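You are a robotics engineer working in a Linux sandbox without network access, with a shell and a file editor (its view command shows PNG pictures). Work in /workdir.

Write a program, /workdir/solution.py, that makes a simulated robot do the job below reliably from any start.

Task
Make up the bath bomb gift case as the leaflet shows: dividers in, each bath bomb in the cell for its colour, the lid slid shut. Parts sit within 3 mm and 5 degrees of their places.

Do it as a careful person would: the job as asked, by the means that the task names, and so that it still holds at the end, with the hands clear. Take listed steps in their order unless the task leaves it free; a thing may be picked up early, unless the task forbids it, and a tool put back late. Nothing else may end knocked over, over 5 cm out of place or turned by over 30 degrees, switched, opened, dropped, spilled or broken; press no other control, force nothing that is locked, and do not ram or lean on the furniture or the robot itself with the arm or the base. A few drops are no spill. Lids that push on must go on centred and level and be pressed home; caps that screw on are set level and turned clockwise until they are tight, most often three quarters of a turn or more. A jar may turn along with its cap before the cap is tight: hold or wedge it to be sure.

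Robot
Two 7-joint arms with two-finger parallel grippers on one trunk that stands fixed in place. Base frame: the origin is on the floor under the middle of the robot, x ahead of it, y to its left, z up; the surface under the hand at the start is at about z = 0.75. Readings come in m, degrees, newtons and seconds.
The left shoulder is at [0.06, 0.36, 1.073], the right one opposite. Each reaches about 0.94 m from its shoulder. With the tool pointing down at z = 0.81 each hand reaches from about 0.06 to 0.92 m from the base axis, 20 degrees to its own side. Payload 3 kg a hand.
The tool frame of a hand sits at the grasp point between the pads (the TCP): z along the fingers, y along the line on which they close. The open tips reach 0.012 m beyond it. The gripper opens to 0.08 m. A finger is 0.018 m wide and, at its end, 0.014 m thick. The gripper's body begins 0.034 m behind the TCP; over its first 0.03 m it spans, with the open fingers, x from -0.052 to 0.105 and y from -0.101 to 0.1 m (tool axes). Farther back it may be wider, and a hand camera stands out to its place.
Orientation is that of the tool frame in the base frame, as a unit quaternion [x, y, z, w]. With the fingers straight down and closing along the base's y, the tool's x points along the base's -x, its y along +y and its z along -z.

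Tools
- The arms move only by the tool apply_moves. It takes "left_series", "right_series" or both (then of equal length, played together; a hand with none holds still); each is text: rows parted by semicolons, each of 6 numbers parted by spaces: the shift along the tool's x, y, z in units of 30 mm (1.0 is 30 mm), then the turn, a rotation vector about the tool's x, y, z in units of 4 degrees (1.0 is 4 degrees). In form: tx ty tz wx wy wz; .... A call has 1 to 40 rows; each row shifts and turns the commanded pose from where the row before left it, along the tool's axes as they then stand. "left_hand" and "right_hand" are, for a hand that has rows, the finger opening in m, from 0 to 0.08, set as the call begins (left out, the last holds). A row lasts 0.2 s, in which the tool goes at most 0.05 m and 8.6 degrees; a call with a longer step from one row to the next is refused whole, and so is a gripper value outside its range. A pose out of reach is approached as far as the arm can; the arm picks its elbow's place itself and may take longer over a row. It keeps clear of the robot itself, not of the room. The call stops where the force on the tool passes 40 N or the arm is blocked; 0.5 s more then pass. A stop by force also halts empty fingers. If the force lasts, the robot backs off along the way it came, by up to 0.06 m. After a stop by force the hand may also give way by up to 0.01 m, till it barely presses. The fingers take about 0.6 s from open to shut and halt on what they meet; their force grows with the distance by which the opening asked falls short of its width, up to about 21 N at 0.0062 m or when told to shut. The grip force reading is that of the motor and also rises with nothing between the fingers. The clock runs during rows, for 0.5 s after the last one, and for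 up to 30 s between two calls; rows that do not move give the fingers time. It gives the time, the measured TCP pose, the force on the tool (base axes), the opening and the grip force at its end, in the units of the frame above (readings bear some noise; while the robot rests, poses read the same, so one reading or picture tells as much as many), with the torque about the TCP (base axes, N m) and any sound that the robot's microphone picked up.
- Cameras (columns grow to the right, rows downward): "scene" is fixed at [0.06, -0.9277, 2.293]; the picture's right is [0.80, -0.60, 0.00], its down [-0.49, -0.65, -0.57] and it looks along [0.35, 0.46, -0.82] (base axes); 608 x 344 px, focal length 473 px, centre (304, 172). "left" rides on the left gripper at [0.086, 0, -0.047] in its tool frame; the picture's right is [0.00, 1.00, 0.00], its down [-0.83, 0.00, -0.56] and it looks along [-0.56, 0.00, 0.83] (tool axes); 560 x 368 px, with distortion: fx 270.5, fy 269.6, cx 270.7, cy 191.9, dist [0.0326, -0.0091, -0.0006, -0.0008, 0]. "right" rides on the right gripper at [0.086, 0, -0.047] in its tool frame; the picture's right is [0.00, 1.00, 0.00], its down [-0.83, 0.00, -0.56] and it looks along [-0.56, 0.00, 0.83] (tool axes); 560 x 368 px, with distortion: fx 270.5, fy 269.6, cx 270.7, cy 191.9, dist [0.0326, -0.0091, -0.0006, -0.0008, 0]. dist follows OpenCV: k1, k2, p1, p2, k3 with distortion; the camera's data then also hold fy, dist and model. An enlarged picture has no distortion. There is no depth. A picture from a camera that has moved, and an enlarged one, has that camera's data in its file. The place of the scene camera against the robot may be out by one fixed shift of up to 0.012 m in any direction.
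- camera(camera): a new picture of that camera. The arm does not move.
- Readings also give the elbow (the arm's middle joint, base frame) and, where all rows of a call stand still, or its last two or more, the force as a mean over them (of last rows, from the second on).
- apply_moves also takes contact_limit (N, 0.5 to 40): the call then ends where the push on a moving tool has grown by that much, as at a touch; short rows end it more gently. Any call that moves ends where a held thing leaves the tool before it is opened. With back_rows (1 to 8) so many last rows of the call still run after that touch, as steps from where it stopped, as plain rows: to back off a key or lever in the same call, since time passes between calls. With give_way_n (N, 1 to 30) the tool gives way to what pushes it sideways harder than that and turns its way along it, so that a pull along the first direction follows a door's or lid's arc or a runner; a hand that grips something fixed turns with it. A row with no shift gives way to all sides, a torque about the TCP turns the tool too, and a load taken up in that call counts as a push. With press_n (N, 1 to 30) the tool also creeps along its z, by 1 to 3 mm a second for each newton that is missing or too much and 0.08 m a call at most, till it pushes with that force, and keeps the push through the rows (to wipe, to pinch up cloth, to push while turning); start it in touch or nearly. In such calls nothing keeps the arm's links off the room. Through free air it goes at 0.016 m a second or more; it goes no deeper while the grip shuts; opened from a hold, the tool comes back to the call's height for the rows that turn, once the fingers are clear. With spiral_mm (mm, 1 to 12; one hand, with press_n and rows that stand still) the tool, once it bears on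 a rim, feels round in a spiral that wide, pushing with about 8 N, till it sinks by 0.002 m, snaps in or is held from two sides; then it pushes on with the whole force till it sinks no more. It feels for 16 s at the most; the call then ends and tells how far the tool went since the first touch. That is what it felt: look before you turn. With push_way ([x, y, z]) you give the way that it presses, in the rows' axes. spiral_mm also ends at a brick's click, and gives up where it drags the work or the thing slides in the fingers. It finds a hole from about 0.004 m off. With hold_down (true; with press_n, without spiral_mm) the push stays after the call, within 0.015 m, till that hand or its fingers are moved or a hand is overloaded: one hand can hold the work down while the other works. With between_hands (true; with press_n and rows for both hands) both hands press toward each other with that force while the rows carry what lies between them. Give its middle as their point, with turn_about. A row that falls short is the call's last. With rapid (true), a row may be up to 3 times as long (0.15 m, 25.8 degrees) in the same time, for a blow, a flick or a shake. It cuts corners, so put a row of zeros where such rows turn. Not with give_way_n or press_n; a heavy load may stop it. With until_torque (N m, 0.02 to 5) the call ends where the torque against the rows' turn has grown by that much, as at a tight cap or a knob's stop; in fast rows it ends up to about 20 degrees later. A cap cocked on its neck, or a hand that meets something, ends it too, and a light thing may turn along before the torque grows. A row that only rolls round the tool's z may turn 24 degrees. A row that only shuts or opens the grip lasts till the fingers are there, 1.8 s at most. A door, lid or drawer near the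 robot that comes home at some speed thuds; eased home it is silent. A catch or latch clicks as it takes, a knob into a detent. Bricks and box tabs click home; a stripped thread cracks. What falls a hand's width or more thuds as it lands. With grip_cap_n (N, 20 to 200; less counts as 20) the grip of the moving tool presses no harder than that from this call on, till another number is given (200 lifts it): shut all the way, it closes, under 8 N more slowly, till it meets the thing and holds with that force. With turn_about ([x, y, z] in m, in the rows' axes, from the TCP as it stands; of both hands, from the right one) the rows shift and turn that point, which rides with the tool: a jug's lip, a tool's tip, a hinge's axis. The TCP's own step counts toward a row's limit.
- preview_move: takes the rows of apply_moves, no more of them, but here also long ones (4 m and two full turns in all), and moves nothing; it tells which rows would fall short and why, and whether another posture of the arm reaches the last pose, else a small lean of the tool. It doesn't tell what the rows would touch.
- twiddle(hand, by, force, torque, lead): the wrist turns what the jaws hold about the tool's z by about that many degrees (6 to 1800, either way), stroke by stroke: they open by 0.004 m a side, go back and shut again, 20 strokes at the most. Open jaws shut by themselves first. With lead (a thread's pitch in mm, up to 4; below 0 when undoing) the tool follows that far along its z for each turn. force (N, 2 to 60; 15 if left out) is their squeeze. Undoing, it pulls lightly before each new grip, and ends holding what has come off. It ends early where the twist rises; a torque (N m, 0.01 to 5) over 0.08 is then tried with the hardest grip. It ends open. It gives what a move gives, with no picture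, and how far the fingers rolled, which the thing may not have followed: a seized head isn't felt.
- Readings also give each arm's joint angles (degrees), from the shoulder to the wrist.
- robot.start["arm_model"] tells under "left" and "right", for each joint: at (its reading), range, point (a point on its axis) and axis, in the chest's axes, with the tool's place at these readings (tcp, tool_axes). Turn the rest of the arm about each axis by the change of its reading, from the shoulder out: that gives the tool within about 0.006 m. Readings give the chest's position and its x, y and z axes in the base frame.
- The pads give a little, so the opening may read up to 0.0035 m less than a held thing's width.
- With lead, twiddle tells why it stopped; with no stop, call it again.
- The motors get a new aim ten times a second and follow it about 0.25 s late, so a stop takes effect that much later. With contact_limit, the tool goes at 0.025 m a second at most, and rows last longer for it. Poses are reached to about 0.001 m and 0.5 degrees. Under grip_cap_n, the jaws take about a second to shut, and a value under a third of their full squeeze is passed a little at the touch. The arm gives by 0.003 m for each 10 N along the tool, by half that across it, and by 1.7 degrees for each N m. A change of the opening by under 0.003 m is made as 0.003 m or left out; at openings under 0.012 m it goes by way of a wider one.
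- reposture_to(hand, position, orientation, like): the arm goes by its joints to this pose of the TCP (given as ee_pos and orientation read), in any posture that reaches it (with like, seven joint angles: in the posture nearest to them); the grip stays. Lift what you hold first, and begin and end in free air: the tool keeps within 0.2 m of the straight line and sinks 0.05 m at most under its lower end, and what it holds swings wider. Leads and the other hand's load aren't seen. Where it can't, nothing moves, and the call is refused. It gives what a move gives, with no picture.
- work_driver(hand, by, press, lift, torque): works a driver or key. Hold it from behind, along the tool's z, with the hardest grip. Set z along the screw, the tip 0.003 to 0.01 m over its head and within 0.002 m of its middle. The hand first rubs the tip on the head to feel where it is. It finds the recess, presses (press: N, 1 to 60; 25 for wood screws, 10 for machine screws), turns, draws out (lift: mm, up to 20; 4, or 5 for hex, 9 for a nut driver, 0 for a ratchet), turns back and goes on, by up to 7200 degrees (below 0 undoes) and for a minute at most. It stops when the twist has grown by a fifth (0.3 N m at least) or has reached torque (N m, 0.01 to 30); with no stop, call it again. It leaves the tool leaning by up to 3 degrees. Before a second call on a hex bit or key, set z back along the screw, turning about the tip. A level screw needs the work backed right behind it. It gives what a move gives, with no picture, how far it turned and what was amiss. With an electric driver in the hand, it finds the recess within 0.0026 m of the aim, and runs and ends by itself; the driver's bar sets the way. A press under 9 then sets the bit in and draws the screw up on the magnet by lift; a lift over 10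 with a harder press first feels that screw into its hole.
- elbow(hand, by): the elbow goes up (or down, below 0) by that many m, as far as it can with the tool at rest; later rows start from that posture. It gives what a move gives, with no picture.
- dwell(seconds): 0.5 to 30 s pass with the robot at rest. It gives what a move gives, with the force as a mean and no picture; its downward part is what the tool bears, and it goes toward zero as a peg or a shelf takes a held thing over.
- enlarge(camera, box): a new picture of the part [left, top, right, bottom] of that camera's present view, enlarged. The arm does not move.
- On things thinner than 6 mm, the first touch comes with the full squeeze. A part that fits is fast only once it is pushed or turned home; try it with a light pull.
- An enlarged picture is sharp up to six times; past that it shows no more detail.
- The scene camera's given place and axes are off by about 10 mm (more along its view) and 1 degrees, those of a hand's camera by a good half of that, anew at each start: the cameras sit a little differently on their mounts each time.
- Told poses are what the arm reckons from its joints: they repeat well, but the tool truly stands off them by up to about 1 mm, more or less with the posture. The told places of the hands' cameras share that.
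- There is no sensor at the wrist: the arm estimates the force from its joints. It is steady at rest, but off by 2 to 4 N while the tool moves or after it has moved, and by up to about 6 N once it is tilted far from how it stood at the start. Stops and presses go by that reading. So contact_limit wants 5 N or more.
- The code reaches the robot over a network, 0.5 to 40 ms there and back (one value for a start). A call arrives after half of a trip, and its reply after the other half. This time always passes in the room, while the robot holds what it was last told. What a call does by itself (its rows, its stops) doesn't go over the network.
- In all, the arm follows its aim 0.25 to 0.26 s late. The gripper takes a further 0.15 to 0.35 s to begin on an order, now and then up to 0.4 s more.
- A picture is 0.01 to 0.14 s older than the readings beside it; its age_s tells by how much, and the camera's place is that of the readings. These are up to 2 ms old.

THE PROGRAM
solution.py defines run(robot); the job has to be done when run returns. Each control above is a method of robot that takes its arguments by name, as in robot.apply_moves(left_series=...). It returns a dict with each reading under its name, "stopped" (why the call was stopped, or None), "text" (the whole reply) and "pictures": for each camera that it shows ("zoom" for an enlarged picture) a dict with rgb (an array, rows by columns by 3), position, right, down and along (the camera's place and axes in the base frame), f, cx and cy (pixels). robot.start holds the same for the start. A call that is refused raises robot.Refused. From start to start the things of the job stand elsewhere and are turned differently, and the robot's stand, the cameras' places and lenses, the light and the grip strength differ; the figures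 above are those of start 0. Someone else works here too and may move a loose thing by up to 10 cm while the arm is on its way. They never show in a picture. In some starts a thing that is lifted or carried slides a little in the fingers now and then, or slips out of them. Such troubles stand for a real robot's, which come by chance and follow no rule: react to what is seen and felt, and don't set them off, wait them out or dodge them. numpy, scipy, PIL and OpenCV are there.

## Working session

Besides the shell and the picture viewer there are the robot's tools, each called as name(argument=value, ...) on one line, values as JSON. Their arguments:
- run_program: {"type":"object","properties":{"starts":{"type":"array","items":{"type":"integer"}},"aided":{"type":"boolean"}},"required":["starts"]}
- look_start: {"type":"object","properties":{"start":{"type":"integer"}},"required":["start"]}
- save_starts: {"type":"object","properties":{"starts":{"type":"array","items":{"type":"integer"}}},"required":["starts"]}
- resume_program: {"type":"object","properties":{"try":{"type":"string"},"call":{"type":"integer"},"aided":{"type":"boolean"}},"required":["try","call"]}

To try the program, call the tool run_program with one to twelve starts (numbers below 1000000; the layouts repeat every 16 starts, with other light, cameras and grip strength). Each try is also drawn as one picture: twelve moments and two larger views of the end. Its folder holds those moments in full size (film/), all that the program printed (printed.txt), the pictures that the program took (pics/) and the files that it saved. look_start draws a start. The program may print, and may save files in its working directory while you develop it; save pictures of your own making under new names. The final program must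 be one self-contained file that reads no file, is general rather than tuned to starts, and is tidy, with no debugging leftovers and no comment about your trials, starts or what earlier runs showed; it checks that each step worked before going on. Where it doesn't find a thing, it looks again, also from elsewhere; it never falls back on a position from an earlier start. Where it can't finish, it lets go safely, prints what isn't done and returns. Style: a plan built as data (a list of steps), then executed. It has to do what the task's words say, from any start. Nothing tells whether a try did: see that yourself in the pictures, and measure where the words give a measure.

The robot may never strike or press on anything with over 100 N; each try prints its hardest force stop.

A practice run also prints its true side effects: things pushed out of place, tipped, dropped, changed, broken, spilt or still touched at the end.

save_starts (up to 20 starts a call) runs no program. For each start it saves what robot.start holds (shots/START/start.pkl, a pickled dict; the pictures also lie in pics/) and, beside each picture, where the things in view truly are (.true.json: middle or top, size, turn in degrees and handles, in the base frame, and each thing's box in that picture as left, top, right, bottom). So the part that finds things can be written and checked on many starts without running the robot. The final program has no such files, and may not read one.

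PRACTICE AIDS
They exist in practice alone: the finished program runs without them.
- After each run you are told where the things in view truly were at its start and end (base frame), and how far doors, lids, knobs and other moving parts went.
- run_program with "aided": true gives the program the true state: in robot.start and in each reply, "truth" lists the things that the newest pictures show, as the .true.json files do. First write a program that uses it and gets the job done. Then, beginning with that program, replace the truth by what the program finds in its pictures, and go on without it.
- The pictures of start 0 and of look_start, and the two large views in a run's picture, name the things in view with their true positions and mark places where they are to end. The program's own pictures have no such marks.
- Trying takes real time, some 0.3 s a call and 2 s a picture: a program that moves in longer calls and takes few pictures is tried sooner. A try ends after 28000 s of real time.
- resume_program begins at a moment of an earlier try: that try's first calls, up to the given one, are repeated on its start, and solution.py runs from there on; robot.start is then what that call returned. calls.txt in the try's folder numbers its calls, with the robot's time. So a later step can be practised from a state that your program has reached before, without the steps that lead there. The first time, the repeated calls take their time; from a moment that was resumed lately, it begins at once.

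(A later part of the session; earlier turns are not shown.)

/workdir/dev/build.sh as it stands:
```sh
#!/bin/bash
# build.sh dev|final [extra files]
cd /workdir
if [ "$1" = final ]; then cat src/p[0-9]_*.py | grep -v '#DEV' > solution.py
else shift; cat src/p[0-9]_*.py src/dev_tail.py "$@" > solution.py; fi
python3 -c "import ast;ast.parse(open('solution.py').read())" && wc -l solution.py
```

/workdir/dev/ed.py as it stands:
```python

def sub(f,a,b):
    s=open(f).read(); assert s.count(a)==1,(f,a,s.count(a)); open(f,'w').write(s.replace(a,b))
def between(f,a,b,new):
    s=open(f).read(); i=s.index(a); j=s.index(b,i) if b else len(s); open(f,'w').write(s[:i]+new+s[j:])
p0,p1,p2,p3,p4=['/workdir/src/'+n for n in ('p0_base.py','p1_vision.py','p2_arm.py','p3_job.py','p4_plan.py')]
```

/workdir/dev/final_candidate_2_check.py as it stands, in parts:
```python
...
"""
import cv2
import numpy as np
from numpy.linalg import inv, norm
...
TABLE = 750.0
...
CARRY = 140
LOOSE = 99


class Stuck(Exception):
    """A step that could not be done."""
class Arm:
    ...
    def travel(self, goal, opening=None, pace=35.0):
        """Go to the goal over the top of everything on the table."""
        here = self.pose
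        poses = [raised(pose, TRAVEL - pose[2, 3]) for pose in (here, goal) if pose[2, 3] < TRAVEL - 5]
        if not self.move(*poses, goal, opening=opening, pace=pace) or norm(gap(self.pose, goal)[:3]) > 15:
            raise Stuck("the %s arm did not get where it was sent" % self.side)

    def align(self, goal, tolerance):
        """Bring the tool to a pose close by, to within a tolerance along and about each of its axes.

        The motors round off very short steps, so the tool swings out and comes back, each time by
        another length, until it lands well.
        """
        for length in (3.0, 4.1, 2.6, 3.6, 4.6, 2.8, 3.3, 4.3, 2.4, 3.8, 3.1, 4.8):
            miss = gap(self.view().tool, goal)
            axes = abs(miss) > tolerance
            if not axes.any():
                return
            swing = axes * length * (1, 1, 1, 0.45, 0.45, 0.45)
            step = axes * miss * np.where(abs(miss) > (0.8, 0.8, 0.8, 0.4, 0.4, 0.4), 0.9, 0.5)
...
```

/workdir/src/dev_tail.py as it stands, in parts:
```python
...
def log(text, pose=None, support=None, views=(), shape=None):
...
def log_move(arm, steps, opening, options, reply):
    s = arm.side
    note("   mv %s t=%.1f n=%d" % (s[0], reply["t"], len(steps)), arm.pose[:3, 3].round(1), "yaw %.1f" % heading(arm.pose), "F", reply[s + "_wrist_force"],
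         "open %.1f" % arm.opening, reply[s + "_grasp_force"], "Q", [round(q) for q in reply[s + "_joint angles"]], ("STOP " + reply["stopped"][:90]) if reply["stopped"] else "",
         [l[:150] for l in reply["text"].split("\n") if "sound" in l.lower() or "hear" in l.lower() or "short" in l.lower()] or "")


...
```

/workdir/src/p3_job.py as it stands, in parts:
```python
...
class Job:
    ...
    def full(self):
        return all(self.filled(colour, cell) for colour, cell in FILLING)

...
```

run_program(starts=[442,10,26,1,6,15])

```text
start 442: the program ran to its end; ended at 556 s after 423 calls; force stops 0; side effects: none; picture: runs/055_start442/film.png
truly, at the start (base frame, m): wooden gift case middle [0.802, -0.096, 0.781], turned -92.0 degrees; long divider middle [0.869, 0.165, 0.77], turned -90.0 degrees; short divider middle [0.925, 0.165, 0.77], turned -90.0 degrees; long divider middle [0.841, 0.165, 0.77], turned -90.0 degrees; short divider middle [0.897, 0.165, 0.77], turned -90.0 degrees; pink bath bomb middle [0.648, -0.281, 0.78], turned -89.0 degrees; pink bath bomb middle [0.649, -0.347, 0.78], turned -89.0 degrees; yellow bath bomb middle [0.651, -0.413, 0.78], turned -89.0 degrees; blue bath bomb middle [0.714, -0.28, 0.78], turned -89.0 degrees; yellow bath bomb middle [0.715, -0.346, 0.78], turned -89.0 degrees; pink bath bomb middle [0.725, -0.493, 0.772], turned -154.0 degrees; blue bath bomb middle [0.78, -0.278, 0.78], turned -89.0 degrees; blue bath bomb middle [0.781, -0.344, 0.78], turned -89.0 degrees; yellow bath bomb middle [0.849, -0.512, 0.772], turned 169.0 degrees; sliding lid middle [0.725, 0.167, 0.782], turned -90.0 degrees; white kit tray middle [0.715, -0.346, 0.759], turned -89.0 degrees
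truly, at the end (base frame, m): wooden gift case middle [0.686, -0.097, 0.781], turned -90.0 degrees; long divider middle [0.657, -0.097, 0.771], turned -90.0 degrees; short divider middle [0.686, -0.065, 0.771], turned 0.0 degrees; long divider middle [0.714, -0.097, 0.771], turned -90.0 degrees; short divider middle [0.686, -0.128, 0.771], turned 0.0 degrees; pink bath bomb middle [0.743, -0.097, 0.777], turned -64.0 degrees; pink bath bomb middle [0.629, -0.034, 0.777], turned -59.0 degrees; yellow bath bomb middle [0.63, -0.096, 0.777], turned -89.0 degrees; blue bath bomb middle [0.686, -0.097, 0.777], turned -64.0 degrees; yellow bath bomb middle [0.686, -0.035, 0.777], turned -89.0 degrees; pink bath bomb middle [0.686, -0.159, 0.777], turned -155.0 degrees; blue bath bomb middle [0.743, -0.034, 0.777], turned -64.0 degrees; blue bath bomb middle [0.63, -0.159, 0.777], turned -89.0 degrees; yellow bath bomb middle [0.742, -0.159, 0.777], turned 168.0 degrees; sliding lid middle [0.686, -0.095, 0.813], turned -90.0 degrees; white kit tray middle [0.716, -0.344, 0.759], turned -88.0 degrees

start 10: the program ran to its end; ended at 541 s after 411 calls; force stops 0; side effects: none; picture: runs/055_start10/film.png
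truly, at the start (base frame, m): wooden gift case middle [0.802, -0.096, 0.781], turned -92.0 degrees; long divider middle [0.869, 0.165, 0.77], turned -90.0 degrees; short divider middle [0.925, 0.165, 0.77], turned -90.0 degrees; long divider middle [0.841, 0.165, 0.77], turned -90.0 degrees; short divider middle [0.897, 0.165, 0.77], turned -90.0 degrees; pink bath bomb middle [0.648, -0.281, 0.78], turned -89.0 degrees; pink bath bomb middle [0.649, -0.347, 0.78], turned -89.0 degrees; yellow bath bomb middle [0.651, -0.413, 0.78], turned -89.0 degrees; blue bath bomb middle [0.714, -0.28, 0.78], turned -89.0 degrees; yellow bath bomb middle [0.715, -0.346, 0.78], turned -89.0 degrees; pink bath bomb middle [0.725, -0.493, 0.772], turned -154.0 degrees; blue bath bomb middle [0.78, -0.278, 0.78], turned -89.0 degrees; blue bath bomb middle [0.781, -0.344, 0.78], turned -89.0 degrees; yellow bath bomb middle [0.849, -0.512, 0.772], turned 169.0 degrees; sliding lid middle [0.725, 0.167, 0.782], turned -90.0 degrees; white kit tray middle [0.715, -0.346, 0.759], turned -89.0 degrees
truly, at the end (base frame, m): wooden gift case middle [0.686, -0.097, 0.781], turned -90.0 degrees; long divider middle [0.657, -0.097, 0.771], turned -90.0 degrees; short divider middle [0.686, -0.065, 0.771], turned 0.0 degrees; long divider middle [0.714, -0.097, 0.771], turned -90.0 degrees; short divider middle [0.685, -0.128, 0.771], turned 0.0 degrees; pink bath bomb middle [0.742, -0.098, 0.777], turned -64.0 degrees; pink bath bomb middle [0.63, -0.034, 0.777], turned -59.0 degrees; yellow bath bomb middle [0.629, -0.097, 0.777], turned -89.0 degrees; blue bath bomb middle [0.686, -0.097, 0.777], turned -149.0 degrees; yellow bath bomb middle [0.686, -0.035, 0.777], turned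 -89.0 degrees; pink bath bomb middle [0.685, -0.16, 0.777], turned -154.0 degrees; blue bath bomb middle [0.742, -0.034, 0.777], turned -64.0 degrees; blue bath bomb middle [0.629, -0.16, 0.777], turned -89.0 degrees; yellow bath bomb middle [0.741, -0.159, 0.777], turned 168.0 degrees; sliding lid middle [0.685, -0.096, 0.813], turned -90.0 degrees; white kit tray middle [0.717, -0.344, 0.759], turned -89.0 degrees

start 26: the program ran to its end; ended at 546 s after 414 calls; force stops 0; side effects: none; picture: runs/055_start26/film.png
truly, at the start (base frame, m): wooden gift case middle [0.802, -0.096, 0.781], turned -92.0 degrees; long divider middle [0.869, 0.165, 0.77], turned -90.0 degrees; short divider middle [0.925, 0.165, 0.77], turned -90.0 degrees; long divider middle [0.841, 0.165, 0.77], turned -90.0 degrees; short divider middle [0.897, 0.165, 0.77], turned -90.0 degrees; pink bath bomb middle [0.648, -0.281, 0.78], turned -89.0 degrees; pink bath bomb middle [0.649, -0.347, 0.78], turned -89.0 degrees; yellow bath bomb middle [0.651, -0.413, 0.78], turned -89.0 degrees; blue bath bomb middle [0.714, -0.28, 0.78], turned -89.0 degrees; yellow bath bomb middle [0.715, -0.346, 0.78], turned -89.0 degrees; pink bath bomb middle [0.725, -0.493, 0.772], turned -154.0 degrees; blue bath bomb middle [0.78, -0.278, 0.78], turned -89.0 degrees; blue bath bomb middle [0.781, -0.344, 0.78], turned -89.0 degrees; yellow bath bomb middle [0.849, -0.512, 0.772], turned 169.0 degrees; sliding lid middle [0.725, 0.168, 0.782], turned -90.0 degrees; grey kit tray middle [0.785, 0.165, 0.761], turned -90.0 degrees
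truly, at the end (base frame, m): wooden gift case middle [0.687, -0.094, 0.781], turned -89.0 degrees; long divider middle [0.659, -0.094, 0.771], turned -89.0 degrees; short divider middle [0.687, -0.063, 0.771], turned 1.0 degrees; long divider middle [0.715, -0.094, 0.771], turned -90.0 degrees; short divider middle [0.687, -0.125, 0.771], turned 0.0 degrees; pink bath bomb middle [0.745, -0.094, 0.777], turned -118.0 degrees; pink bath bomb middle [0.63, -0.032, 0.777], turned -58.0 degrees; yellow bath bomb middle [0.63, -0.095, 0.777], turned -88.0 degrees; blue bath bomb middle [0.687, -0.094, 0.777], turned -118.0 degrees; yellow bath bomb middle [0.686, -0.032, 0.777], turned -88.0 degrees; pink bath bomb middle [0.689, -0.157, 0.777], turned -154.0 degrees; blue bath bomb middle [0.744, -0.031, 0.777], turned -63.0 degrees; blue bath bomb middle [0.631, -0.157, 0.777], turned -88.0 degrees; yellow bath bomb middle [0.744, -0.156, 0.777], turned 169.0 degrees; sliding lid middle [0.686, -0.093, 0.813], turned -89.0 degrees; white kit tray middle [0.716, -0.346, 0.759], turned -89.0 degrees

start 1: the program ran to its end; ended at 529 s after 421 calls; force stops 0; side effects: none; picture: runs/055_start1/film.png
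truly, at the start (base frame, m): wooden gift case middle [0.662, 0.092, 0.781], turned -92.0 degrees; long divider middle [0.716, 0.358, 0.77], turned -93.0 degrees; short divider middle [0.771, 0.355, 0.77], turned -93.0 degrees; long divider middle [0.688, 0.359, 0.77], turned -93.0 degrees; short divider middle [0.743, 0.357, 0.77], turned -93.0 degrees; pink bath bomb middle [0.513, -0.076, 0.78], turned -92.0 degrees; pink bath bomb middle [0.511, -0.142, 0.78], turned -92.0 degrees; yellow bath bomb middle [0.508, -0.208, 0.78], turned -92.0 degrees; blue bath bomb middle [0.579, -0.078, 0.78], turned -92.0 degrees; yellow bath bomb middle [0.576, -0.144, 0.78], turned -92.0 degrees; pink bath bomb middle [0.567, -0.289, 0.772], turned -28.0 degrees; blue bath bomb middle [0.645, -0.081, 0.78], turned -92.0 degrees; blue bath bomb middle [0.642, -0.147, 0.78], turned -92.0 degrees; yellow bath bomb middle [0.64, -0.213, 0.78], turned -92.0 degrees; sliding lid middle [0.572, 0.367, 0.782], turned -93.0 degrees; grey kit tray middle [0.632, 0.362, 0.761], turned -93.0 degrees
truly, at the end (base frame, m): wooden gift case middle [0.611, 0.092, 0.781], turned -90.0 degrees; long divider middle [0.583, 0.093, 0.771], turned -90.0 degrees; short divider middle [0.612, 0.124, 0.771], turned 0.0 degrees; long divider middle [0.64, 0.093, 0.771], turned -90.0 degrees; short divider middle [0.611, 0.062, 0.771], turned 0.0 degrees; pink bath bomb middle [0.668, 0.092, 0.777], turned -123.0 degrees; pink bath bomb middle [0.555, 0.155, 0.777], turned -122.0 degrees; yellow bath bomb middle [0.668, 0.03, 0.777], turned -93.0 degrees; blue bath bomb middle [0.612, 0.093, 0.777], turned -118.0 degrees; yellow bath bomb middle [0.612, 0.155, 0.777], turned -93.0 degrees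; pink bath bomb middle [0.611, 0.03, 0.777], turned -29.0 degrees; blue bath bomb middle [0.669, 0.155, 0.777], turned -88.0 degrees; blue bath bomb middle [0.555, 0.03, 0.777], turned -68.0 degrees; yellow bath bomb middle [0.556, 0.092, 0.777], turned -93.0 degrees; sliding lid middle [0.611, 0.094, 0.813], turned -90.0 degrees; grey kit tray middle [0.596, 0.362, 0.761], turned -92.0 degrees

start 6: the program ran to its end; ended at 494 s after 382 calls; force stops 0; side effects: none; picture: runs/055_start6/film.png
truly, at the start (base frame, m): wooden gift case middle [0.595, -0.041, 0.781], turned -91.0 degrees; long divider middle [0.676, 0.214, 0.77], turned -89.0 degrees; short divider middle [0.732, 0.215, 0.77], turned -89.0 degrees; long divider middle [0.648, 0.214, 0.77], turned -89.0 degrees; short divider middle [0.704, 0.215, 0.77], turned -89.0 degrees; pink bath bomb middle [0.492, -0.227, 0.78], turned -87.0 degrees; pink bath bomb middle [0.495, -0.292, 0.78], turned -87.0 degrees; yellow bath bomb middle [0.498, -0.358, 0.78], turned -87.0 degrees; blue bath bomb middle [0.558, -0.223, 0.78], turned -87.0 degrees; yellow bath bomb middle [0.573, -0.473, 0.772], turned 66.0 degrees; pink bath bomb middle [0.564, -0.355, 0.78], turned -87.0 degrees; blue bath bomb middle [0.624, -0.22, 0.78], turned -87.0 degrees; blue bath bomb middle [0.627, -0.286, 0.78], turned -87.0 degrees; yellow bath bomb middle [0.63, -0.352, 0.78], turned -87.0 degrees; sliding lid middle [0.532, 0.214, 0.782], turned -89.0 degrees; white kit tray middle [0.561, -0.289, 0.759], turned -87.0 degrees
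truly, at the end (base frame, m): wooden gift case middle [0.594, -0.041, 0.781], turned -91.0 degrees; long divider middle [0.565, -0.04, 0.771], turned -91.0 degrees; short divider middle [0.595, -0.01, 0.771], turned -1.0 degrees; long divider middle [0.622, -0.042, 0.771], turned -91.0 degrees; short divider middle [0.593, -0.072, 0.771], turned -1.0 degrees; pink bath bomb middle [0.65, -0.042, 0.777], turned -119.0 degrees; pink bath bomb middle [0.539, 0.023, 0.777], turned -59.0 degrees; yellow bath bomb middle [0.536, -0.04, 0.777], turned -88.0 degrees; blue bath bomb middle [0.652, 0.02, 0.777], turned -89.0 degrees; yellow bath bomb middle [0.648, -0.105, 0.777], turned 65.0 degrees; pink bath bomb middle [0.593, -0.104, 0.777], turned -88.0 degrees; blue bath bomb middle [0.594, -0.041, 0.777], turned -68.0 degrees; blue bath bomb middle [0.536, -0.103, 0.777], turned -63.0 degrees; yellow bath bomb middle [0.595, 0.021, 0.777], turned -89.0 degrees; sliding lid middle [0.594, -0.04, 0.813], turned -91.0 degrees; white kit tray middle [0.56, -0.288, 0.759], turned -87.0 degrees

start 15: the program ran to its end; ended at 528 s after 418 calls; force stops 0; side effects: none; picture: runs/055_start15/film.png
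truly, at the start (base frame, m): wooden gift case middle [0.71, -0.096, 0.781], turned -93.0 degrees; long divider middle [0.768, 0.198, 0.77], turned -87.0 degrees; short divider middle [0.824, 0.201, 0.77], turned -87.0 degrees; long divider middle [0.74, 0.196, 0.77], turned -87.0 degrees; short divider middle [0.796, 0.199, 0.77], turned -87.0 degrees; pink bath bomb middle [0.562, -0.279, 0.78], turned -86.0 degrees; pink bath bomb middle [0.567, -0.345, 0.78], turned -86.0 degrees; yellow bath bomb middle [0.572, -0.41, 0.78], turned -86.0 degrees; blue bath bomb middle [0.628, -0.274, 0.78], turned -86.0 degrees; yellow bath bomb middle [0.619, -0.503, 0.772], turned 127.0 degrees; pink bath bomb middle [0.638, -0.405, 0.78], turned -86.0 degrees; blue bath bomb middle [0.694, -0.269, 0.78], turned -86.0 degrees; blue bath bomb middle [0.699, -0.334, 0.78], turned -86.0 degrees; yellow bath bomb middle [0.749, -0.509, 0.772], turned -70.0 degrees; sliding lid middle [0.624, 0.191, 0.782], turned -87.0 degrees; grey kit tray middle [0.684, 0.193, 0.761], turned -87.0 degrees
truly, at the end (base frame, m): wooden gift case middle [0.687, -0.099, 0.781], turned -90.0 degrees; long divider middle [0.658, -0.099, 0.771], turned -90.0 degrees; short divider middle [0.686, -0.068, 0.771], turned 0.0 degrees; long divider middle [0.715, -0.099, 0.771], turned -90.0 degrees; short divider middle [0.687, -0.13, 0.771], turned 0.0 degrees; pink bath bomb middle [0.744, -0.098, 0.777], turned -61.0 degrees; pink bath bomb middle [0.63, -0.036, 0.777], turned -60.0 degrees; yellow bath bomb middle [0.686, -0.036, 0.777], turned -86.0 degrees; blue bath bomb middle [0.744, -0.036, 0.777], turned -85.0 degrees; yellow bath bomb middle [0.63, -0.098, 0.777], turned 127.0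 degrees; pink bath bomb middle [0.687, -0.161, 0.777], turned -86.0 degrees; blue bath bomb middle [0.687, -0.099, 0.777], turned -60.0 degrees; blue bath bomb middle [0.631, -0.161, 0.777], turned -85.0 degrees; yellow bath bomb middle [0.743, -0.161, 0.777], turned -69.0 degrees; sliding lid middle [0.687, -0.098, 0.813], turned -90.0 degrees; white kit tray middle [0.633, -0.339, 0.759], turned -86.0 degrees
```

```bash
cd /workdir; cat > dev/t_q.py <<'EOF'
import sys,glob,re,numpy as np
import matplotlib
EOF
cat > dev/t_q.py <<'EOF'
import sys,glob,re,numpy as np,cv2
rows=[]
for r in sorted(glob.glob('/workdir/runs/'+sys.argv[1])):
    L=open(r+'/log.txt').read(); row=[]
    for s in 'lr':
        m=re.findall(r'mv %s t=([\d.]+).*Q \[([^\]]*)\]'%s,L)
        t=np.array([float(a) for a,b in m]); Q=np.array([[float(x) for x in b.split(',')] for a,b in m])
        print(r[-12:],s,'min',Q.min(0).astype(int),'max',Q.max(0).astype(int))
        im=np.full((160,640,3),255,np.uint8); cv2.line(im,(0,80),(640,80),(200,200,200))
        for k,c in ((0,(255,0,0)),(1,(0,150,0)),(2,(0,0,255))):
            cv2.polylines(im,[np.c_[t,80-Q[:,k]*0.8].astype(np.int32)],False,c)
        cv2.putText(im,r[-8:]+s,(560,14),0,0.4,(0,0,0)); row.append(im)
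    rows.append(np.hstack(row))
cv2.imwrite('/workdir/v/a.png',np.vstack(rows))
EOF
python3 dev/t_q.py '055*'; grep -h -e shoved -e "front edge" runs/055*/log.txt | cut -c1-120
```

```text
s/055_start1 l min [-17 -27  -9  76 -24  19 -91] max [ 28  47  27 145   7  87  75]
s/055_start1 r min [-34 -30  -7  47 -32  17 -72] max [ 36  68  45 145  23  98  84]
/055_start10 l min [-51 -34  26  31 -66  36 -69] max [ 29  84  58 145  22  90  78]
/055_start10 r min [-27 -28 -11  47 -24  29 -93] max [ 29  72  31 145  21 102  63]
/055_start15 l min [ -5 -27 -12  50 -20  23 -69] max [ 40  70  27 144   2  84  80]
/055_start15 r min [-29 -28  -5  47 -24  20 -90] max [ 22  57  32 145  21 104  64]
/055_start26 l min [ -4 -28  -8  27 -20  19 -74] max [ 39  83  23 145   1  88  72]
/055_start26 r min [-27 -28  -7  47 -24  29 -91] max [ 24  71  31 145  20 103  63]
055_start442 l min [-48 -33  25  34 -62  35 -68] max [ 28  83  56 144  20  90  78]
055_start442 r min [-35 -30  -1  48 -26  28 -90] max [ 20  71  40 145  24 103  65]
s/055_start6 l min [-13 -28 -12  76 -24  15 -70] max [ 38  48  26 149   7  87  90]
s/055_start6 r min [-42 -31  -4  77 -28  14 -90] max [ 17  48  42 153  30  91  76]
front edge 75.8 52.4 [ 0.3  1.  18.5]
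shoved [0.5 0.  0.8 0.2 0.1 0. ] [611.2   93.1  750.67] yaw -0.18 sup 0.90  #105
shoved [0.6 0.  0.8 0.2 0.1 0. ] [611.23  93.09 750.64] yaw -0.19 sup 0.90  #106
shoved [ 0.5 -0.   0.9  0.3  0.1  0. ] [611.21  93.05 750.73] yaw -0.20 sup 0.87  #107
shoved [ 0.5 -0.   0.9  0.2  0.1  0. ] [611.19  93.02 750.76] yaw -0.22 sup 0.90  #108
shoved [ 0.5 -0.   0.9  0.2  0.1  0. ] [611.17  93.05 750.73] yaw -0.20 sup 0.91  #109
shoved [ 0.5 -0.2  0.8  0.2  0.1  0.1] [611.2   92.87 750.65] yaw -0.16 sup 0.89  #110
front edge 75.4 52.3 [-1.2  1.3 19.6]
shoved [ 0.3 -0.2 -0.6  0.3  0.1  0.1] [686.8  -96.74 749.63] yaw -0.14 sup 0.99  #105
shoved [ 0.4 -0.2 -0.6  0.3  0.1  0.1] [686.88 -96.74 749.69] yaw -0.14 sup 0.99  #106
shoved [ 0.4 -0.2 -0.6  0.3  0.1  0.1] [686.91 -96.74 749.67] yaw -0.15 sup 0.94  #107
shoved [ 0.3 -0.3 -0.6  0.3  0.1  0.1] [686.79 -96.78 749.62] yaw -0.14 sup 0.99  #108
shoved [ 0.3 -0.3 -0.6  0.3  0.1  0.1] [686.79 -96.8  749.6 ] yaw -0.13 sup 0.99  #109
shoved [ 0.4 -0.2 -0.5  0.4  0.1  0.1] [686.84 -96.72 749.79] yaw -0.13 sup 0.95  #110
front edge 76.1 52.1 [-2.2 -0.5 19.6]
shoved [-0.2  0.4 -0.3  0.2  0.1  0.2] [687.68 -98.15 749.52] yaw 0.23 sup 0.98  #105
shoved [-0.3  0.5 -0.3  0.2  0.1  0.2] [687.6  -98.12 749.52] yaw 0.23 sup 0.98  #106
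shoved [-0.3  0.4 -0.2  0.2  0.1  0.2] [687.59 -98.2  749.64] yaw 0.22 sup 0.94  #107
shoved [-0.3  0.4 -0.2  0.2  0.1  0.2] [687.59 -98.16 749.61] yaw 0.22 sup 0.99  #108
shoved [-0.3  0.3 -0.2  0.2  0.1  0.2] [687.6  -98.24 749.61] yaw 0.22 sup 0.98  #109
shoved [-0.2 -2.3 -0.2  0.2  0.1  0.3] [ 687.67 -100.88  749.69] yaw 0.39 sup 0.93  #110
front edge 75.7 52.1 [-0.8  0.8 19. ]
shoved [-0.6  0.1  0.4  0.1 -0.  -0. ] [686.49 -94.72 750.41] yaw 0.54 sup 0.98  #107
shoved [-0.6  0.1  0.4  0.1 -0.  -0. ] [686.48 -94.65 750.45] yaw 0.53 sup 0.98  #108
shoved [-0.6  0.1  0.4  0.1 -0.  -0. ] [686.48 -94.66 750.48] yaw 0.53 sup 0.97  #109
shoved [-0.6  0.2  0.4  0.1 -0.  -0. ] [686.46 -94.62 750.39] yaw 0.53 sup 0.98  #110
shoved [-0.6  0.1  0.4  0.1 -0.  -0. ] [686.47 -94.68 750.41] yaw 0.54 sup 0.98  #111
shoved [-0.6 -0.   0.3  0.1 -0.  -0. ] [686.5  -94.82 750.38] yaw 0.55 sup 0.95  #112
front edge 76.4 52.7 [ 1.5 -0.4 22.1]
shoved [-0.  -0.1 -0.1  0.3  0.   0.1] [686.33 -96.12 749.9 ] yaw -0.21 sup 0.95  #105
shoved [ 0.1 -0.1 -0.2  0.3  0.   0.1] [686.47 -96.19 749.8 ] yaw -0.22 sup 0.96  #106
shoved [-0.   0.1 -0.1  0.3  0.   0.1] [686.32 -95.99 749.9 ] yaw -0.21 sup 0.93  #107
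shoved [ 0.1 -0.  -0.2  0.3  0.   0.1] [686.4  -96.06 749.83] yaw -0.21 sup 0.96  #108
shoved [ 0.1  0.  -0.2  0.3  0.   0.1] [686.45 -96.04 749.84] yaw -0.22 sup 0.96  #109
shoved [ 0.1 -0.9 -0.2  0.3  0.   0.1] [686.42 -96.92 749.82] yaw -0.22 sup 0.92  #110
front edge 75.7 52.0 [-0.9  1.4 19.2]
shoved [-0.3  0.2  0.1  0.2 -0.1  0. ] [593.55 -40.63 750.27] yaw -1.36 sup 0.98  #103
shoved [-0.3  0.2  0.1  0.2 -0.1  0. ] [593.5  -40.68 750.23] yaw -1.37 sup 0.98  #104
shoved [-0.3  0.2  0.1  0.2 -0.1  0. ] [593.57 -40.7  750.32] yaw -1.37 sup 0.95  #105
shoved [-0.3  0.2  0.2  0.2 -0.1  0. ] [593.55 -40.62 750.35] yaw -1.37 sup 0.97  #106
shoved [-0.4  0.1  0.2  0.2 -0.1  0. ] [593.45 -40.75 750.39] yaw -1.36 sup 0.96  #107
shoved [-0.3  0.1  0.2  0.2 -0.1  0.1] [593.52 -40.76 750.36] yaw -1.34 sup 0.94  #108
```

View /workdir/v/a.png

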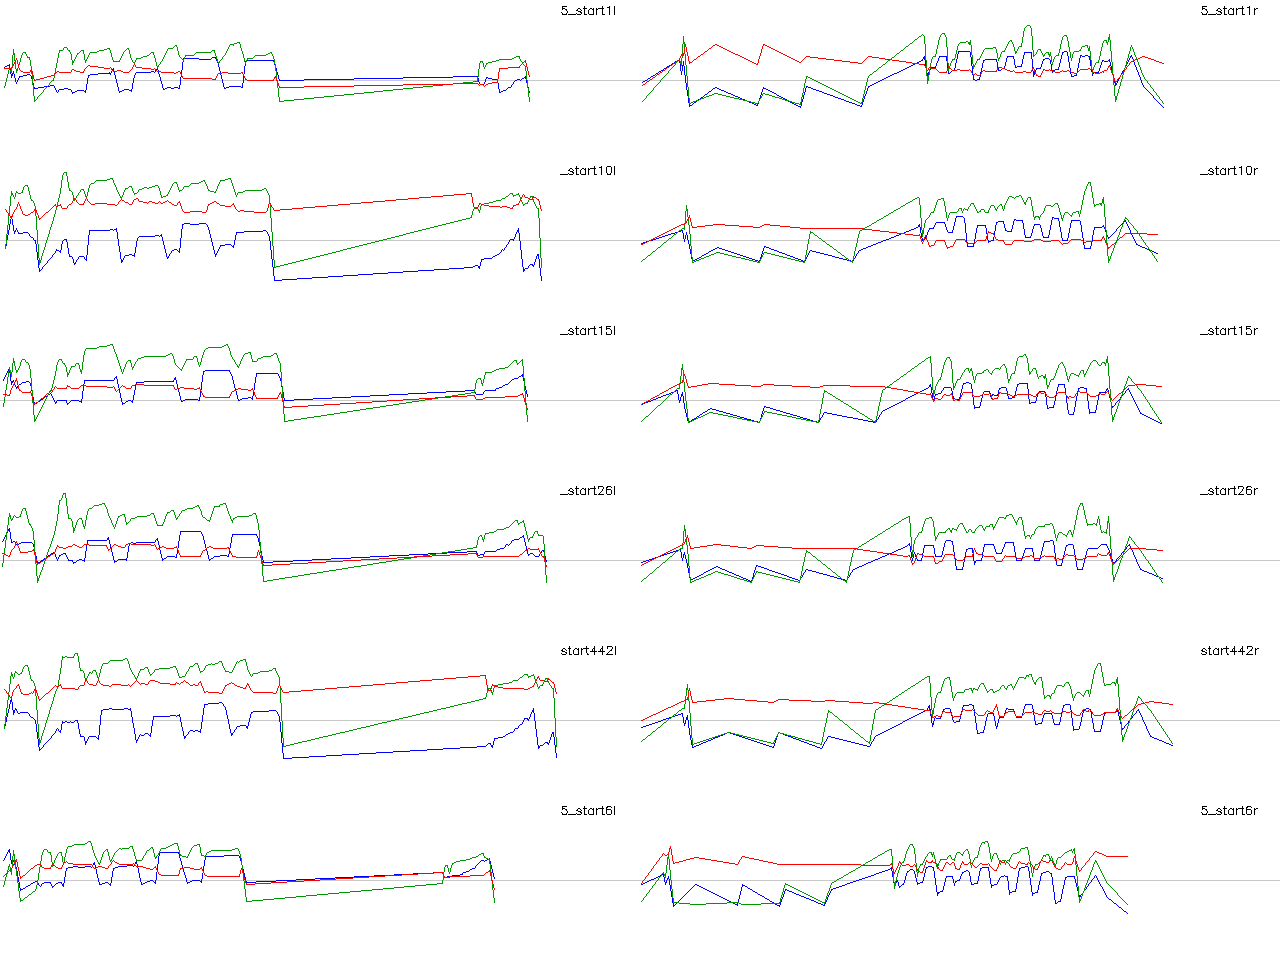

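```bash
cd /workdir; python3 - <<'EOF'
exec(open('/workdir/dev/ed.py').read())
sub(p2,'''            raise Stuck("the %s arm did not get where it was sent" % self.side)
''','''            raise Stuck("the %s arm did not get where it was sent" % self.side)
        if self.taken_at is None and goal[2, 3] > TABLE + 270:
            self.untwist()

    def untwist(self):
        """Bring an upper arm that has rolled back to its usual posture, or else the shoulder may flip over,
        which puts the told poses out by several mm."""
        if abs(self.readings[self.side + "_joint angles"][2]) > 25:
            with suppress(self.robot.Refused):
                self.readings.update(self.robot.reposture_to(
                    hand=self.side, position=self.readings[self.side + "_ee_pos"],
                    orientation=self.readings[self.side + "_orientation"], like=USUAL_JOINTS))
                log_move(self, [], None, {}, self.readings)  #DEV
''')
sub(p2,'LOOSE = 99\n','LOOSE = 99\nUSUAL_JOINTS = [0, 0, 0, 125, 0, 55, 0]\n')
sub(p0,'import cv2\n','from contextlib import suppress\n\nimport cv2\n')
EOF
python3 dev/mk442.py after
```

```text
1432 solution.py
```

resume_program(try="050_start442", call=441, aided=true)

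```text
start 442: the program ran to its end; ended at 802 s after 88 calls; force stops 0; side effects: gift box on the floor; gift long0 on the floor; gift short0 on the floor; gift short1 on the floor; gift bomb pink0 on the floor; gift bomb pink1 on the floor; picture: runs/056_start442/film.png
truly, at the start (base frame, m): wooden gift case middle [0.802, -0.096, 0.781], turned -92.0 degrees; long divider middle [0.869, 0.165, 0.77], turned -90.0 degrees; short divider middle [0.925, 0.165, 0.77], turned -90.0 degrees; long divider middle [0.841, 0.165, 0.77], turned -90.0 degrees; short divider middle [0.897, 0.165, 0.77], turned -90.0 degrees; pink bath bomb middle [0.648, -0.281, 0.78], turned -89.0 degrees; pink bath bomb middle [0.649, -0.347, 0.78], turned -89.0 degrees; yellow bath bomb middle [0.651, -0.413, 0.78], turned -89.0 degrees; blue bath bomb middle [0.714, -0.28, 0.78], turned -89.0 degrees; yellow bath bomb middle [0.715, -0.346, 0.78], turned -89.0 degrees; pink bath bomb middle [0.725, -0.493, 0.772], turned -154.0 degrees; blue bath bomb middle [0.78, -0.278, 0.78], turned -89.0 degrees; blue bath bomb middle [0.781, -0.344, 0.78], turned -89.0 degrees; yellow bath bomb middle [0.849, -0.512, 0.772], turned 169.0 degrees; sliding lid middle [0.725, 0.167, 0.782], turned -90.0 degrees; white kit tray middle [0.715, -0.346, 0.759], turned -89.0 degrees
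truly, at the end (base frame, m): wooden gift case middle [0.503, -0.276, 0.055], turned -83.0 degrees; long divider middle [0.531, -0.272, 0.047], turned -83.0 degrees; short divider middle [0.496, -0.242, 0.039], turned -173.0 degrees; long divider middle [0.476, -0.28, 0.062], turned -83.0 degrees; short divider middle [0.507, -0.308, 0.053], turned -172.0 degrees; pink bath bomb middle [0.428, -0.276, 0.022], turned 37.0 degrees; pink bath bomb middle [0.464, -0.187, 0.022], turned -173.0 degrees; yellow bath bomb middle [0.471, -0.264, 0.022], turned -83.0 degrees; blue bath bomb middle [0.506, -0.283, 0.043], turned -101.0 degrees; yellow bath bomb middle [0.496, -0.215, 0.035], turned -103.0 degrees; pink bath bomb middle [0.509, -0.346, 0.022], turned -132.0 degrees; blue bath bomb middle [0.439, -0.226, 0.022], turned -27.0 degrees; blue bath bomb middle [0.453, -0.313, 0.022], turned -49.0 degrees; yellow bath bomb middle [0.449, -0.358, 0.022], turned -42.0 degrees; sliding lid middle [0.614, 0.166, 0.782], turned -90.0 degrees; white kit tray middle [0.714, -0.471, 0.759], turned -91.0 degrees
slide the lid shut: test
slide the lid shut: the lid jams in its grooves
slide the lid shut: the case is not where it was
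slide the lid shut: the case was not found
slide the lid shut: the case was not found
Not done: slide the lid shut; push the tray back
```

```bash
cd /workdir; cut -c1-190 runs/056_start442/log.txt | grep -v '^      align' | head -100
```

```text
===== slide the lid shut
STUCK test
===== slide the lid shut
   mv l t=596.0 n=10 [ 499.7   99.8 1120.3] yaw 0.3 F [0.7, 0.1, 0.4] open 80.0 0.1 Q [-87, 16, 122, 120, -14, 70, 42]  
   mv l t=599.5 n=0 [ 499.5   99.7 1120.5] yaw 0.5 F [-0.6, 0.6, -1.2] open 80.0 0.0 Q [7, -9, 23, 120, 4, 68, 28]  
find_case [ 677.22 -215.18  757.35] yaw -1.77 sup 0.56  #001
   mv l t=609.4 n=6 [ 499.7  -50.1 1120.2] yaw -0.1 F [0.4, 0.0, -0.3] open 80.0 0.0 Q [14, 9, 30, 102, -5, 71, 46]  
   mv l t=611.0 n=0 [ 499.4  -49.8 1119.7] yaw -0.1 F [0.3, 0.0, -0.3] open 80.0 0.1 Q [42, 7, 1, 102, 0, 70, 43]  
find_case [ 681.51 -260.64  750.83] yaw -1.28 sup 0.97  #002
   mv l t=620.3 n=9 [ 619.5 -230.9  966.5] yaw -1.0 F [0.0, -0.1, -1.9] open 80.0 0.1 Q [43, 56, 4, 49, 4, 68, 43]  
see_case [ 682.2  -259.08  749.83] yaw -1.34 sup 0.98  #003
lid shut [ 2.08 -1.   -0.88  0.01 -0.02  0.02] [ 684.28 -258.61  801.95] yaw -1.32 sup 0.51  #004
   mv l t=624.2 n=13 [581.4 167.7 947. ] yaw 0.1 F [0.3, -0.6, -1.2] open 80.0 0.2 Q [21, 14, -2, 117, 4, 57, 17]  
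lid [598.03 187.02 772.37] yaw -0.68 sup 0.41  #005
   mv l t=627.1 n=11 [ 592.8 -151.5 1084.1] yaw -0.3 F [-0.2, -0.2, -0.4] open 80.0 0.0 Q [40, 45, 4, 49, 4, 91, 43]  
lid [686.22 -98.61 800.03] yaw -1.33 sup 0.76  #006
   mv l t=630.1 n=11 [689.7  -2.9 840.6] yaw -1.0 F [0.0, 0.5, -0.8] open 28.5 0.1 Q [30, 47, 0, 82, 1, 50, 28]  
   mv l t=631.8 n=2 [688.2  -4.3 815.5] yaw -1.5 F [-0.5, -0.6, -0.9] open 28.5 0.1 Q [29, 50, 0, 82, 2, 48, 27]  
   mv l t=633.9 n=5 [688.6  -4.2 816. ] yaw -1.3 F [-0.3, 0.5, 0.3] open 12.8 31.1 Q [30, 50, 0, 82, 2, 48, 28]  
   mv l t=636.3 n=9 [689.7  52.6 815. ] yaw -1.4 F [0.2, -0.4, -0.8] open 12.8 31.1 Q [26, 45, 0, 90, 2, 45, 23]  
   mv l t=637.6 n=4 [689.4  53.4 850.4] yaw -1.4 F [0.5, 0.3, -3.1] open 12.8 30.7 Q [26, 42, 0, 90, 2, 48, 23]  
   mv l t=638.7 n=3 [689.3  31.8 851. ] yaw -1.4 F [0.0, 0.5, -2.1] open 12.8 30.7 Q [28, 43, 0, 88, 1, 49, 26]  
   mv r t=641.4 n=11 [ 644.3 -190.3  992.5] yaw 44.9 F [-1.3, -0.6, 1.1] open 80.0 0.0 Q [5, 17, 13, 107, -6, 60, -24]  
      TRUTH in hand sliding lid [2.0, -94.0, 7.0] 1
see_case [ 681.85 -259.04  750.6 ] yaw -1.05 sup 0.95  #007
lid held [-0.82 -0.18  0.14 -0.31 -0.43  0.14] [686.31 -61.97 833.55] yaw -1.31 sup 0.94  #008
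   mv l t=643.5 n=3 [688.5  31.7 836.2] yaw -0.8 F [0.0, 0.2, -2.5] open 12.8 30.9 Q [28, 45, 0, 87, 0, 49, 26]  
see_case [ 681.94 -258.89  750.37] yaw -1.01 sup 0.95  #009
lid held [-0.27  0.38 -0.14 -0.02  0.01 -0.09] [685.74 -61.99 817.41] yaw -0.83 sup 0.90  #010
   mv l t=648.0 n=16 [688.6  31.5 822.1] yaw -1.1 F [0.3, 0.1, -1.9] open 12.8 31.0 Q [28, 46, 0, 86, 0, 48, 26]  
   mv l t=650.0 n=7 [688.1  10.5 821.6] yaw -1.1 F [-0.3, 0.2, -3.0] open 12.8 30.8 Q [29, 48, 0, 83, 0, 49, 28]  
see_case [ 681.9 -258.9  750.4] yaw -0.99 sup 0.96  #011
lid held [ 0.34 -0.01 -0.62  0.01 -0.46 -0.07] [685.12 -83.15 802.  ] yaw -1.25 sup 0.87  #012
front edge 75.6 51.7 [ 1.2  0.7 19.1]
   mv r t=653.5 n=10 [ 664.6 -469.5 1047.2] yaw 85.2 F [-1.6, -1.2, 0.5] open 80.0 0.1 Q [-22, 14, 8, 104, 16, 66, -106]  
   mv l t=655.2 n=2 [686.9 -13.2 821.9] yaw -1.0 F [-0.5, 1.0, -2.6] open 12.8 30.8 Q [31, 50, 0, 80, 0, 51, 30]  
shoved [ 0.3 -0.1 -0.3  0.1  0.  -0. ] [ 682.18 -259.02  750.06] yaw -1.00 sup 0.92  #013
   mv l t=657.3 n=2 [687.4 -38.6 822.2] yaw -0.6 F [-1.1, 1.3, -3.5] open 12.8 31.2 Q [32, 53, 0, 74, 0, 53, 32]  
shoved [ 0.1 -0.1 -0.3  0.1  0.  -0. ] [ 682.05 -259.    750.06] yaw -1.00 sup 0.93  #014
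   mv l t=659.3 n=2 [686.1 -63.1 822.5] yaw -1.0 F [0.1, 1.2, -4.4] open 12.8 30.5 Q [34, 56, 0, 69, 0, 56, 33]  
      TRUTH in hand sliding lid [1.0, -95.0, 9.0] 1
shoved [ 0.2 -0.3 -0.5  0.1  0.  -0. ] [ 682.09 -259.2   749.93] yaw -1.00 sup 0.89  #015
   mv l t=660.7 n=3 [686.8 -63.9 823.2] yaw -1.0 F [-0.3, 0.6, -0.9] open 16.6 0.1 Q [34, 56, 0, 69, 0, 56, 33]  
   mv l t=662.7 n=2 [685.5 -95.9 822.5] yaw -1.0 F [-0.6, 0.9, -0.3] open 16.6 0.0 Q [36, 60, 0, 61, 0, 59, 35]  
shoved [ 0.3 -0.2 -0.4  0.1  0.  -0. ] [ 682.24 -259.09  749.99] yaw -1.01 sup 0.94  #016
   mv l t=665.1 n=2 [ 686.1 -131.2  821.8] yaw -1.0 F [0.2, 0.8, -0.2] open 16.6 0.2 Q [38, 69, 0, 45, 0, 66, 37]  
shoved [ 0.2 -0.1 -0.3  0.1  0.   0. ] [ 682.15 -259.02  750.05] yaw -0.99 sup 0.95  #017
   mv l t=666.7 n=3 [ 684.  -147.7  822.5] yaw -1.1 F [0.3, 0.7, -0.2] open 16.6 0.0 Q [39, 78, 1, 29, -1, 74, 38]  ['left hand out of reach, approached as far as the arm can: row 2 (row 2: 
   mv l t=668.7 n=5 [ 684.1 -147.7  822.6] yaw -1.0 F [0.4, 1.0, -0.1] open 12.8 30.9 Q [39, 78, 1, 29, -1, 74, 38]  
   mv l t=674.4 n=26 [687.5  52.7 824.7] yaw -0.9 F [0.2, 0.0, -2.5] open 12.8 31.1 Q [26, 44, 0, 90, 0, 46, 25]  
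   mv r t=678.5 n=14 [ 450.2 -428.7 1079.1] yaw 0.1 F [-2.1, 0.2, 0.1] open 80.0 0.1 Q [-26, -28, 15, 145, 7, 63, -16]  
STUCK the lid jams in its grooves
===== slide the lid shut
   mv l t=680.6 n=8 [687.5  52.7 889.7] yaw -0.9 F [-0.6, 0.3, -2.5] open 12.8 30.8 Q [26, 38, 0, 90, 0, 52, 25]  
   mv l t=683.5 n=12 [615.1 261.7 849.9] yaw 0.2 F [-0.5, 0.4, -2.3] open 12.8 31.0 Q [13, 22, -3, 124, 3, 33, 8]  
   mv l t=685.1 n=5 [615.1 261.8 849.8] yaw 0.3 F [0.3, 0.6, -1.7] open 12.8 31.2 Q [13, 22, -3, 125, 2, 33, 8]  
   mv l t=686.7 n=5 [614.9 261.8 849.6] yaw 0.1 F [-0.1, 0.2, -2.2] open 12.8 31.0 Q [13, 22, -3, 124, 2, 33, 8]  
   mv l t=689.8 n=13 [615.5 261.2 791.9] yaw 0.1 F [-0.3, 1.0, 2.2] open 12.8 31.0 Q [12, 30, -2, 123, 3, 27, 8]  
   mv l t=692.0 n=4 [615.4 261.2 792. ] yaw 0.1 F [-0.7, 0.5, 0.1] open 20.8 0.0 Q [13, 30, -2, 123, 3, 27, 8]  
   mv l t=693.3 n=4 [614.7 261.4 830. ] yaw 0.1 F [-0.1, 0.9, -1.2] open 20.8 0.1 Q [13, 25, -3, 124, 3, 31, 8]  
   mv l t=696.2 n=12 [ 499.4  100.4 1120. ] yaw -0.3 F [-1.6, 0.3, -0.9] open 80.0 0.0 Q [24, -8, 6, 121, 1, 67, 30]  
find_case [ 677.78 -215.02  756.3 ] yaw -1.71 sup 0.58  #018
   mv l t=704.5 n=6 [ 500.2  -50.4 1118.9] yaw 0.2 F [0.1, 1.5, -0.3] open 80.0 0.0 Q [30, 8, 14, 101, -2, 71, 45]  
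find_case [ 681.24 -260.69  751.16] yaw -1.21 sup 0.98  #019
   mv l t=714.0 n=10 [ 655.5 -162.   913.1] yaw -1.1 F [0.1, 0.2, 0.0] open 30.1 0.0 Q [36, 59, 10, 50, -9, 71, 43]  
see_case [ 681.89 -258.96  750.36] yaw -1.28 sup 0.99  #020
   mv l t=715.7 n=4 [ 656.1 -158.7  826.7] yaw -1.3 F [-0.9, 0.3, -1.0] open 30.1 0.1 Q [36, 66, 9, 51, -9, 64, 43]  
   mv l t=717.4 n=2 [ 656.8 -159.1  802.8] yaw -1.1 F [0.8, 0.3, -0.7] open 30.1 0.1 Q [37, 69, 9, 49, -10, 63, 43]  
   mv l t=719.6 n=5 [ 656.8 -158.9  802.8] yaw -1.1 F [3.5, 2.2, -0.4] open 7.7 31.1 Q [37, 68, 9, 49, -10, 63, 43]  
   mv l t=725.2 n=22 [ 490.7 -159.7  802. ] yaw -0.1 F [0.3, -0.5, 0.0] open 7.7 31.1 Q [42, 43, 10, 97, -10, 41, 56]  
   mv l t=727.5 n=4 [ 490.9 -159.5  803. ] yaw -0.1 F [0.4, 0.5, -0.3] open 14.7 0.1 Q [41, 43, 10, 96, -10, 41, 56]  ['heard: thud, thud, thud']
   mv l t=728.9 n=4 [ 490.7 -159.9  842.6] yaw -0.1 F [0.3, 0.0, -0.4] open 14.7 0.0 Q [41, 39, 11, 97, -9, 44, 56]  
   mv l t=730.2 n=4 [ 489.7 -159.8  912.7] yaw -0.2 F [-0.1, -0.4, -1.9] open 14.7 0.0 Q [41, 32, 11, 97, -8, 51, 55]  
see_case [ 517.38 -259.61  749.79] yaw 0.02 sup 0.21  #021
STUCK the case is not where it was
===== slide the lid shut
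   mv l t=733.2 n=11 [ 500.   100.5 1119.7] yaw -0.2 F [0.0, 0.0, -1.3] open 80.0 0.0 Q [25, -8, 6, 121, 1, 67, 30]  
find_case [598.3  146.81 732.74] yaw -0.40 sup 0.29  #022
   mv l t=741.8 n=6 [ 500.3  -51.1 1119.1] yaw -0.0 F [0.5, 0.4, -0.3] open 80.0 0.0 Q [31, 8, 13, 101, -2, 71, 44]  
find_case [ 667.59 -309.07  765.58] yaw -0.45 sup 0.39  #023
   mv l t=750.3 n=9 [ 599.1  201.4 1120.3] yaw -0.0 F [-0.1, 0.4, 0.2] open 80.0 0.1 Q [16, 1, 0, 110, 0, 69, 16]  
find_case [993.04 105.26 759.04] yaw 0.63 sup 0.40  #024
   mv l t=759.0 n=8 [ 401.4   99.4 1119.9] yaw -0.0 F [-0.1, 0.8, -0.1] open 80.0 0.0 Q [26, -23, 10, 135, 4, 68, 34]  
find_case [646.   147.57 766.18] yaw -1.04 sup 0.31  #025
STUCK the case was not found
===== slide the lid shut
   mv l t=766.7 n=4 [ 499.9   99.8 1119.8] yaw -0.0 F [-0.5, 0.1, -0.4] open 80.0 0.1 Q [23, -8, 7, 121, 1, 68, 30]  
find_case [674.11 149.49 771.92] yaw -0.34 sup 0.32  #026
   mv l t=775.2 n=6 [ 500.3  -50.4 1120. ] yaw 0.1 F [0.1, 1.4, -0.9] open 80.0 0.0 Q [29, 8, 15, 102, -2, 71, 44]  
find_case [ 667.92 -309.94  765.5 ] yaw -0.27 sup 0.38  #027
   mv l t=784.0 n=9 [ 599.6  201.  1120.7] yaw 0.1 F [0.2, 1.0, -1.0] open 80.0 0.0 Q [14, 1, 2, 110, 0, 69, 16]  
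find_case [1006.87  105.14  749.07] yaw 1.02 sup 0.36  #028
   mv l t=792.9 n=8 [ 400.1   99.8 1119.6] yaw 0.1 F [0.2, 0.3, 0.1] open 80.0 0.0 Q [23, -23, 13, 135, 5, 68, 33]  
find_case [ 630.6  -208.43  757.38] yaw 0.29 sup 0.37  #029
STUCK the case was not found
===== let go
===== take the hands clear
   mv l t=801.8 n=11 [ 450.4  430.4 1080.1] yaw 0.2 F [-0.2, 0.1, -1.4] open 80.0 0.1 Q [7, -28, -16, 144, -8, 63, -3]  
END wooden gift case [   0.    0. -695.] -83.0 169
END long divider [  28.3    0.6 -703. ] -83.0 170
```

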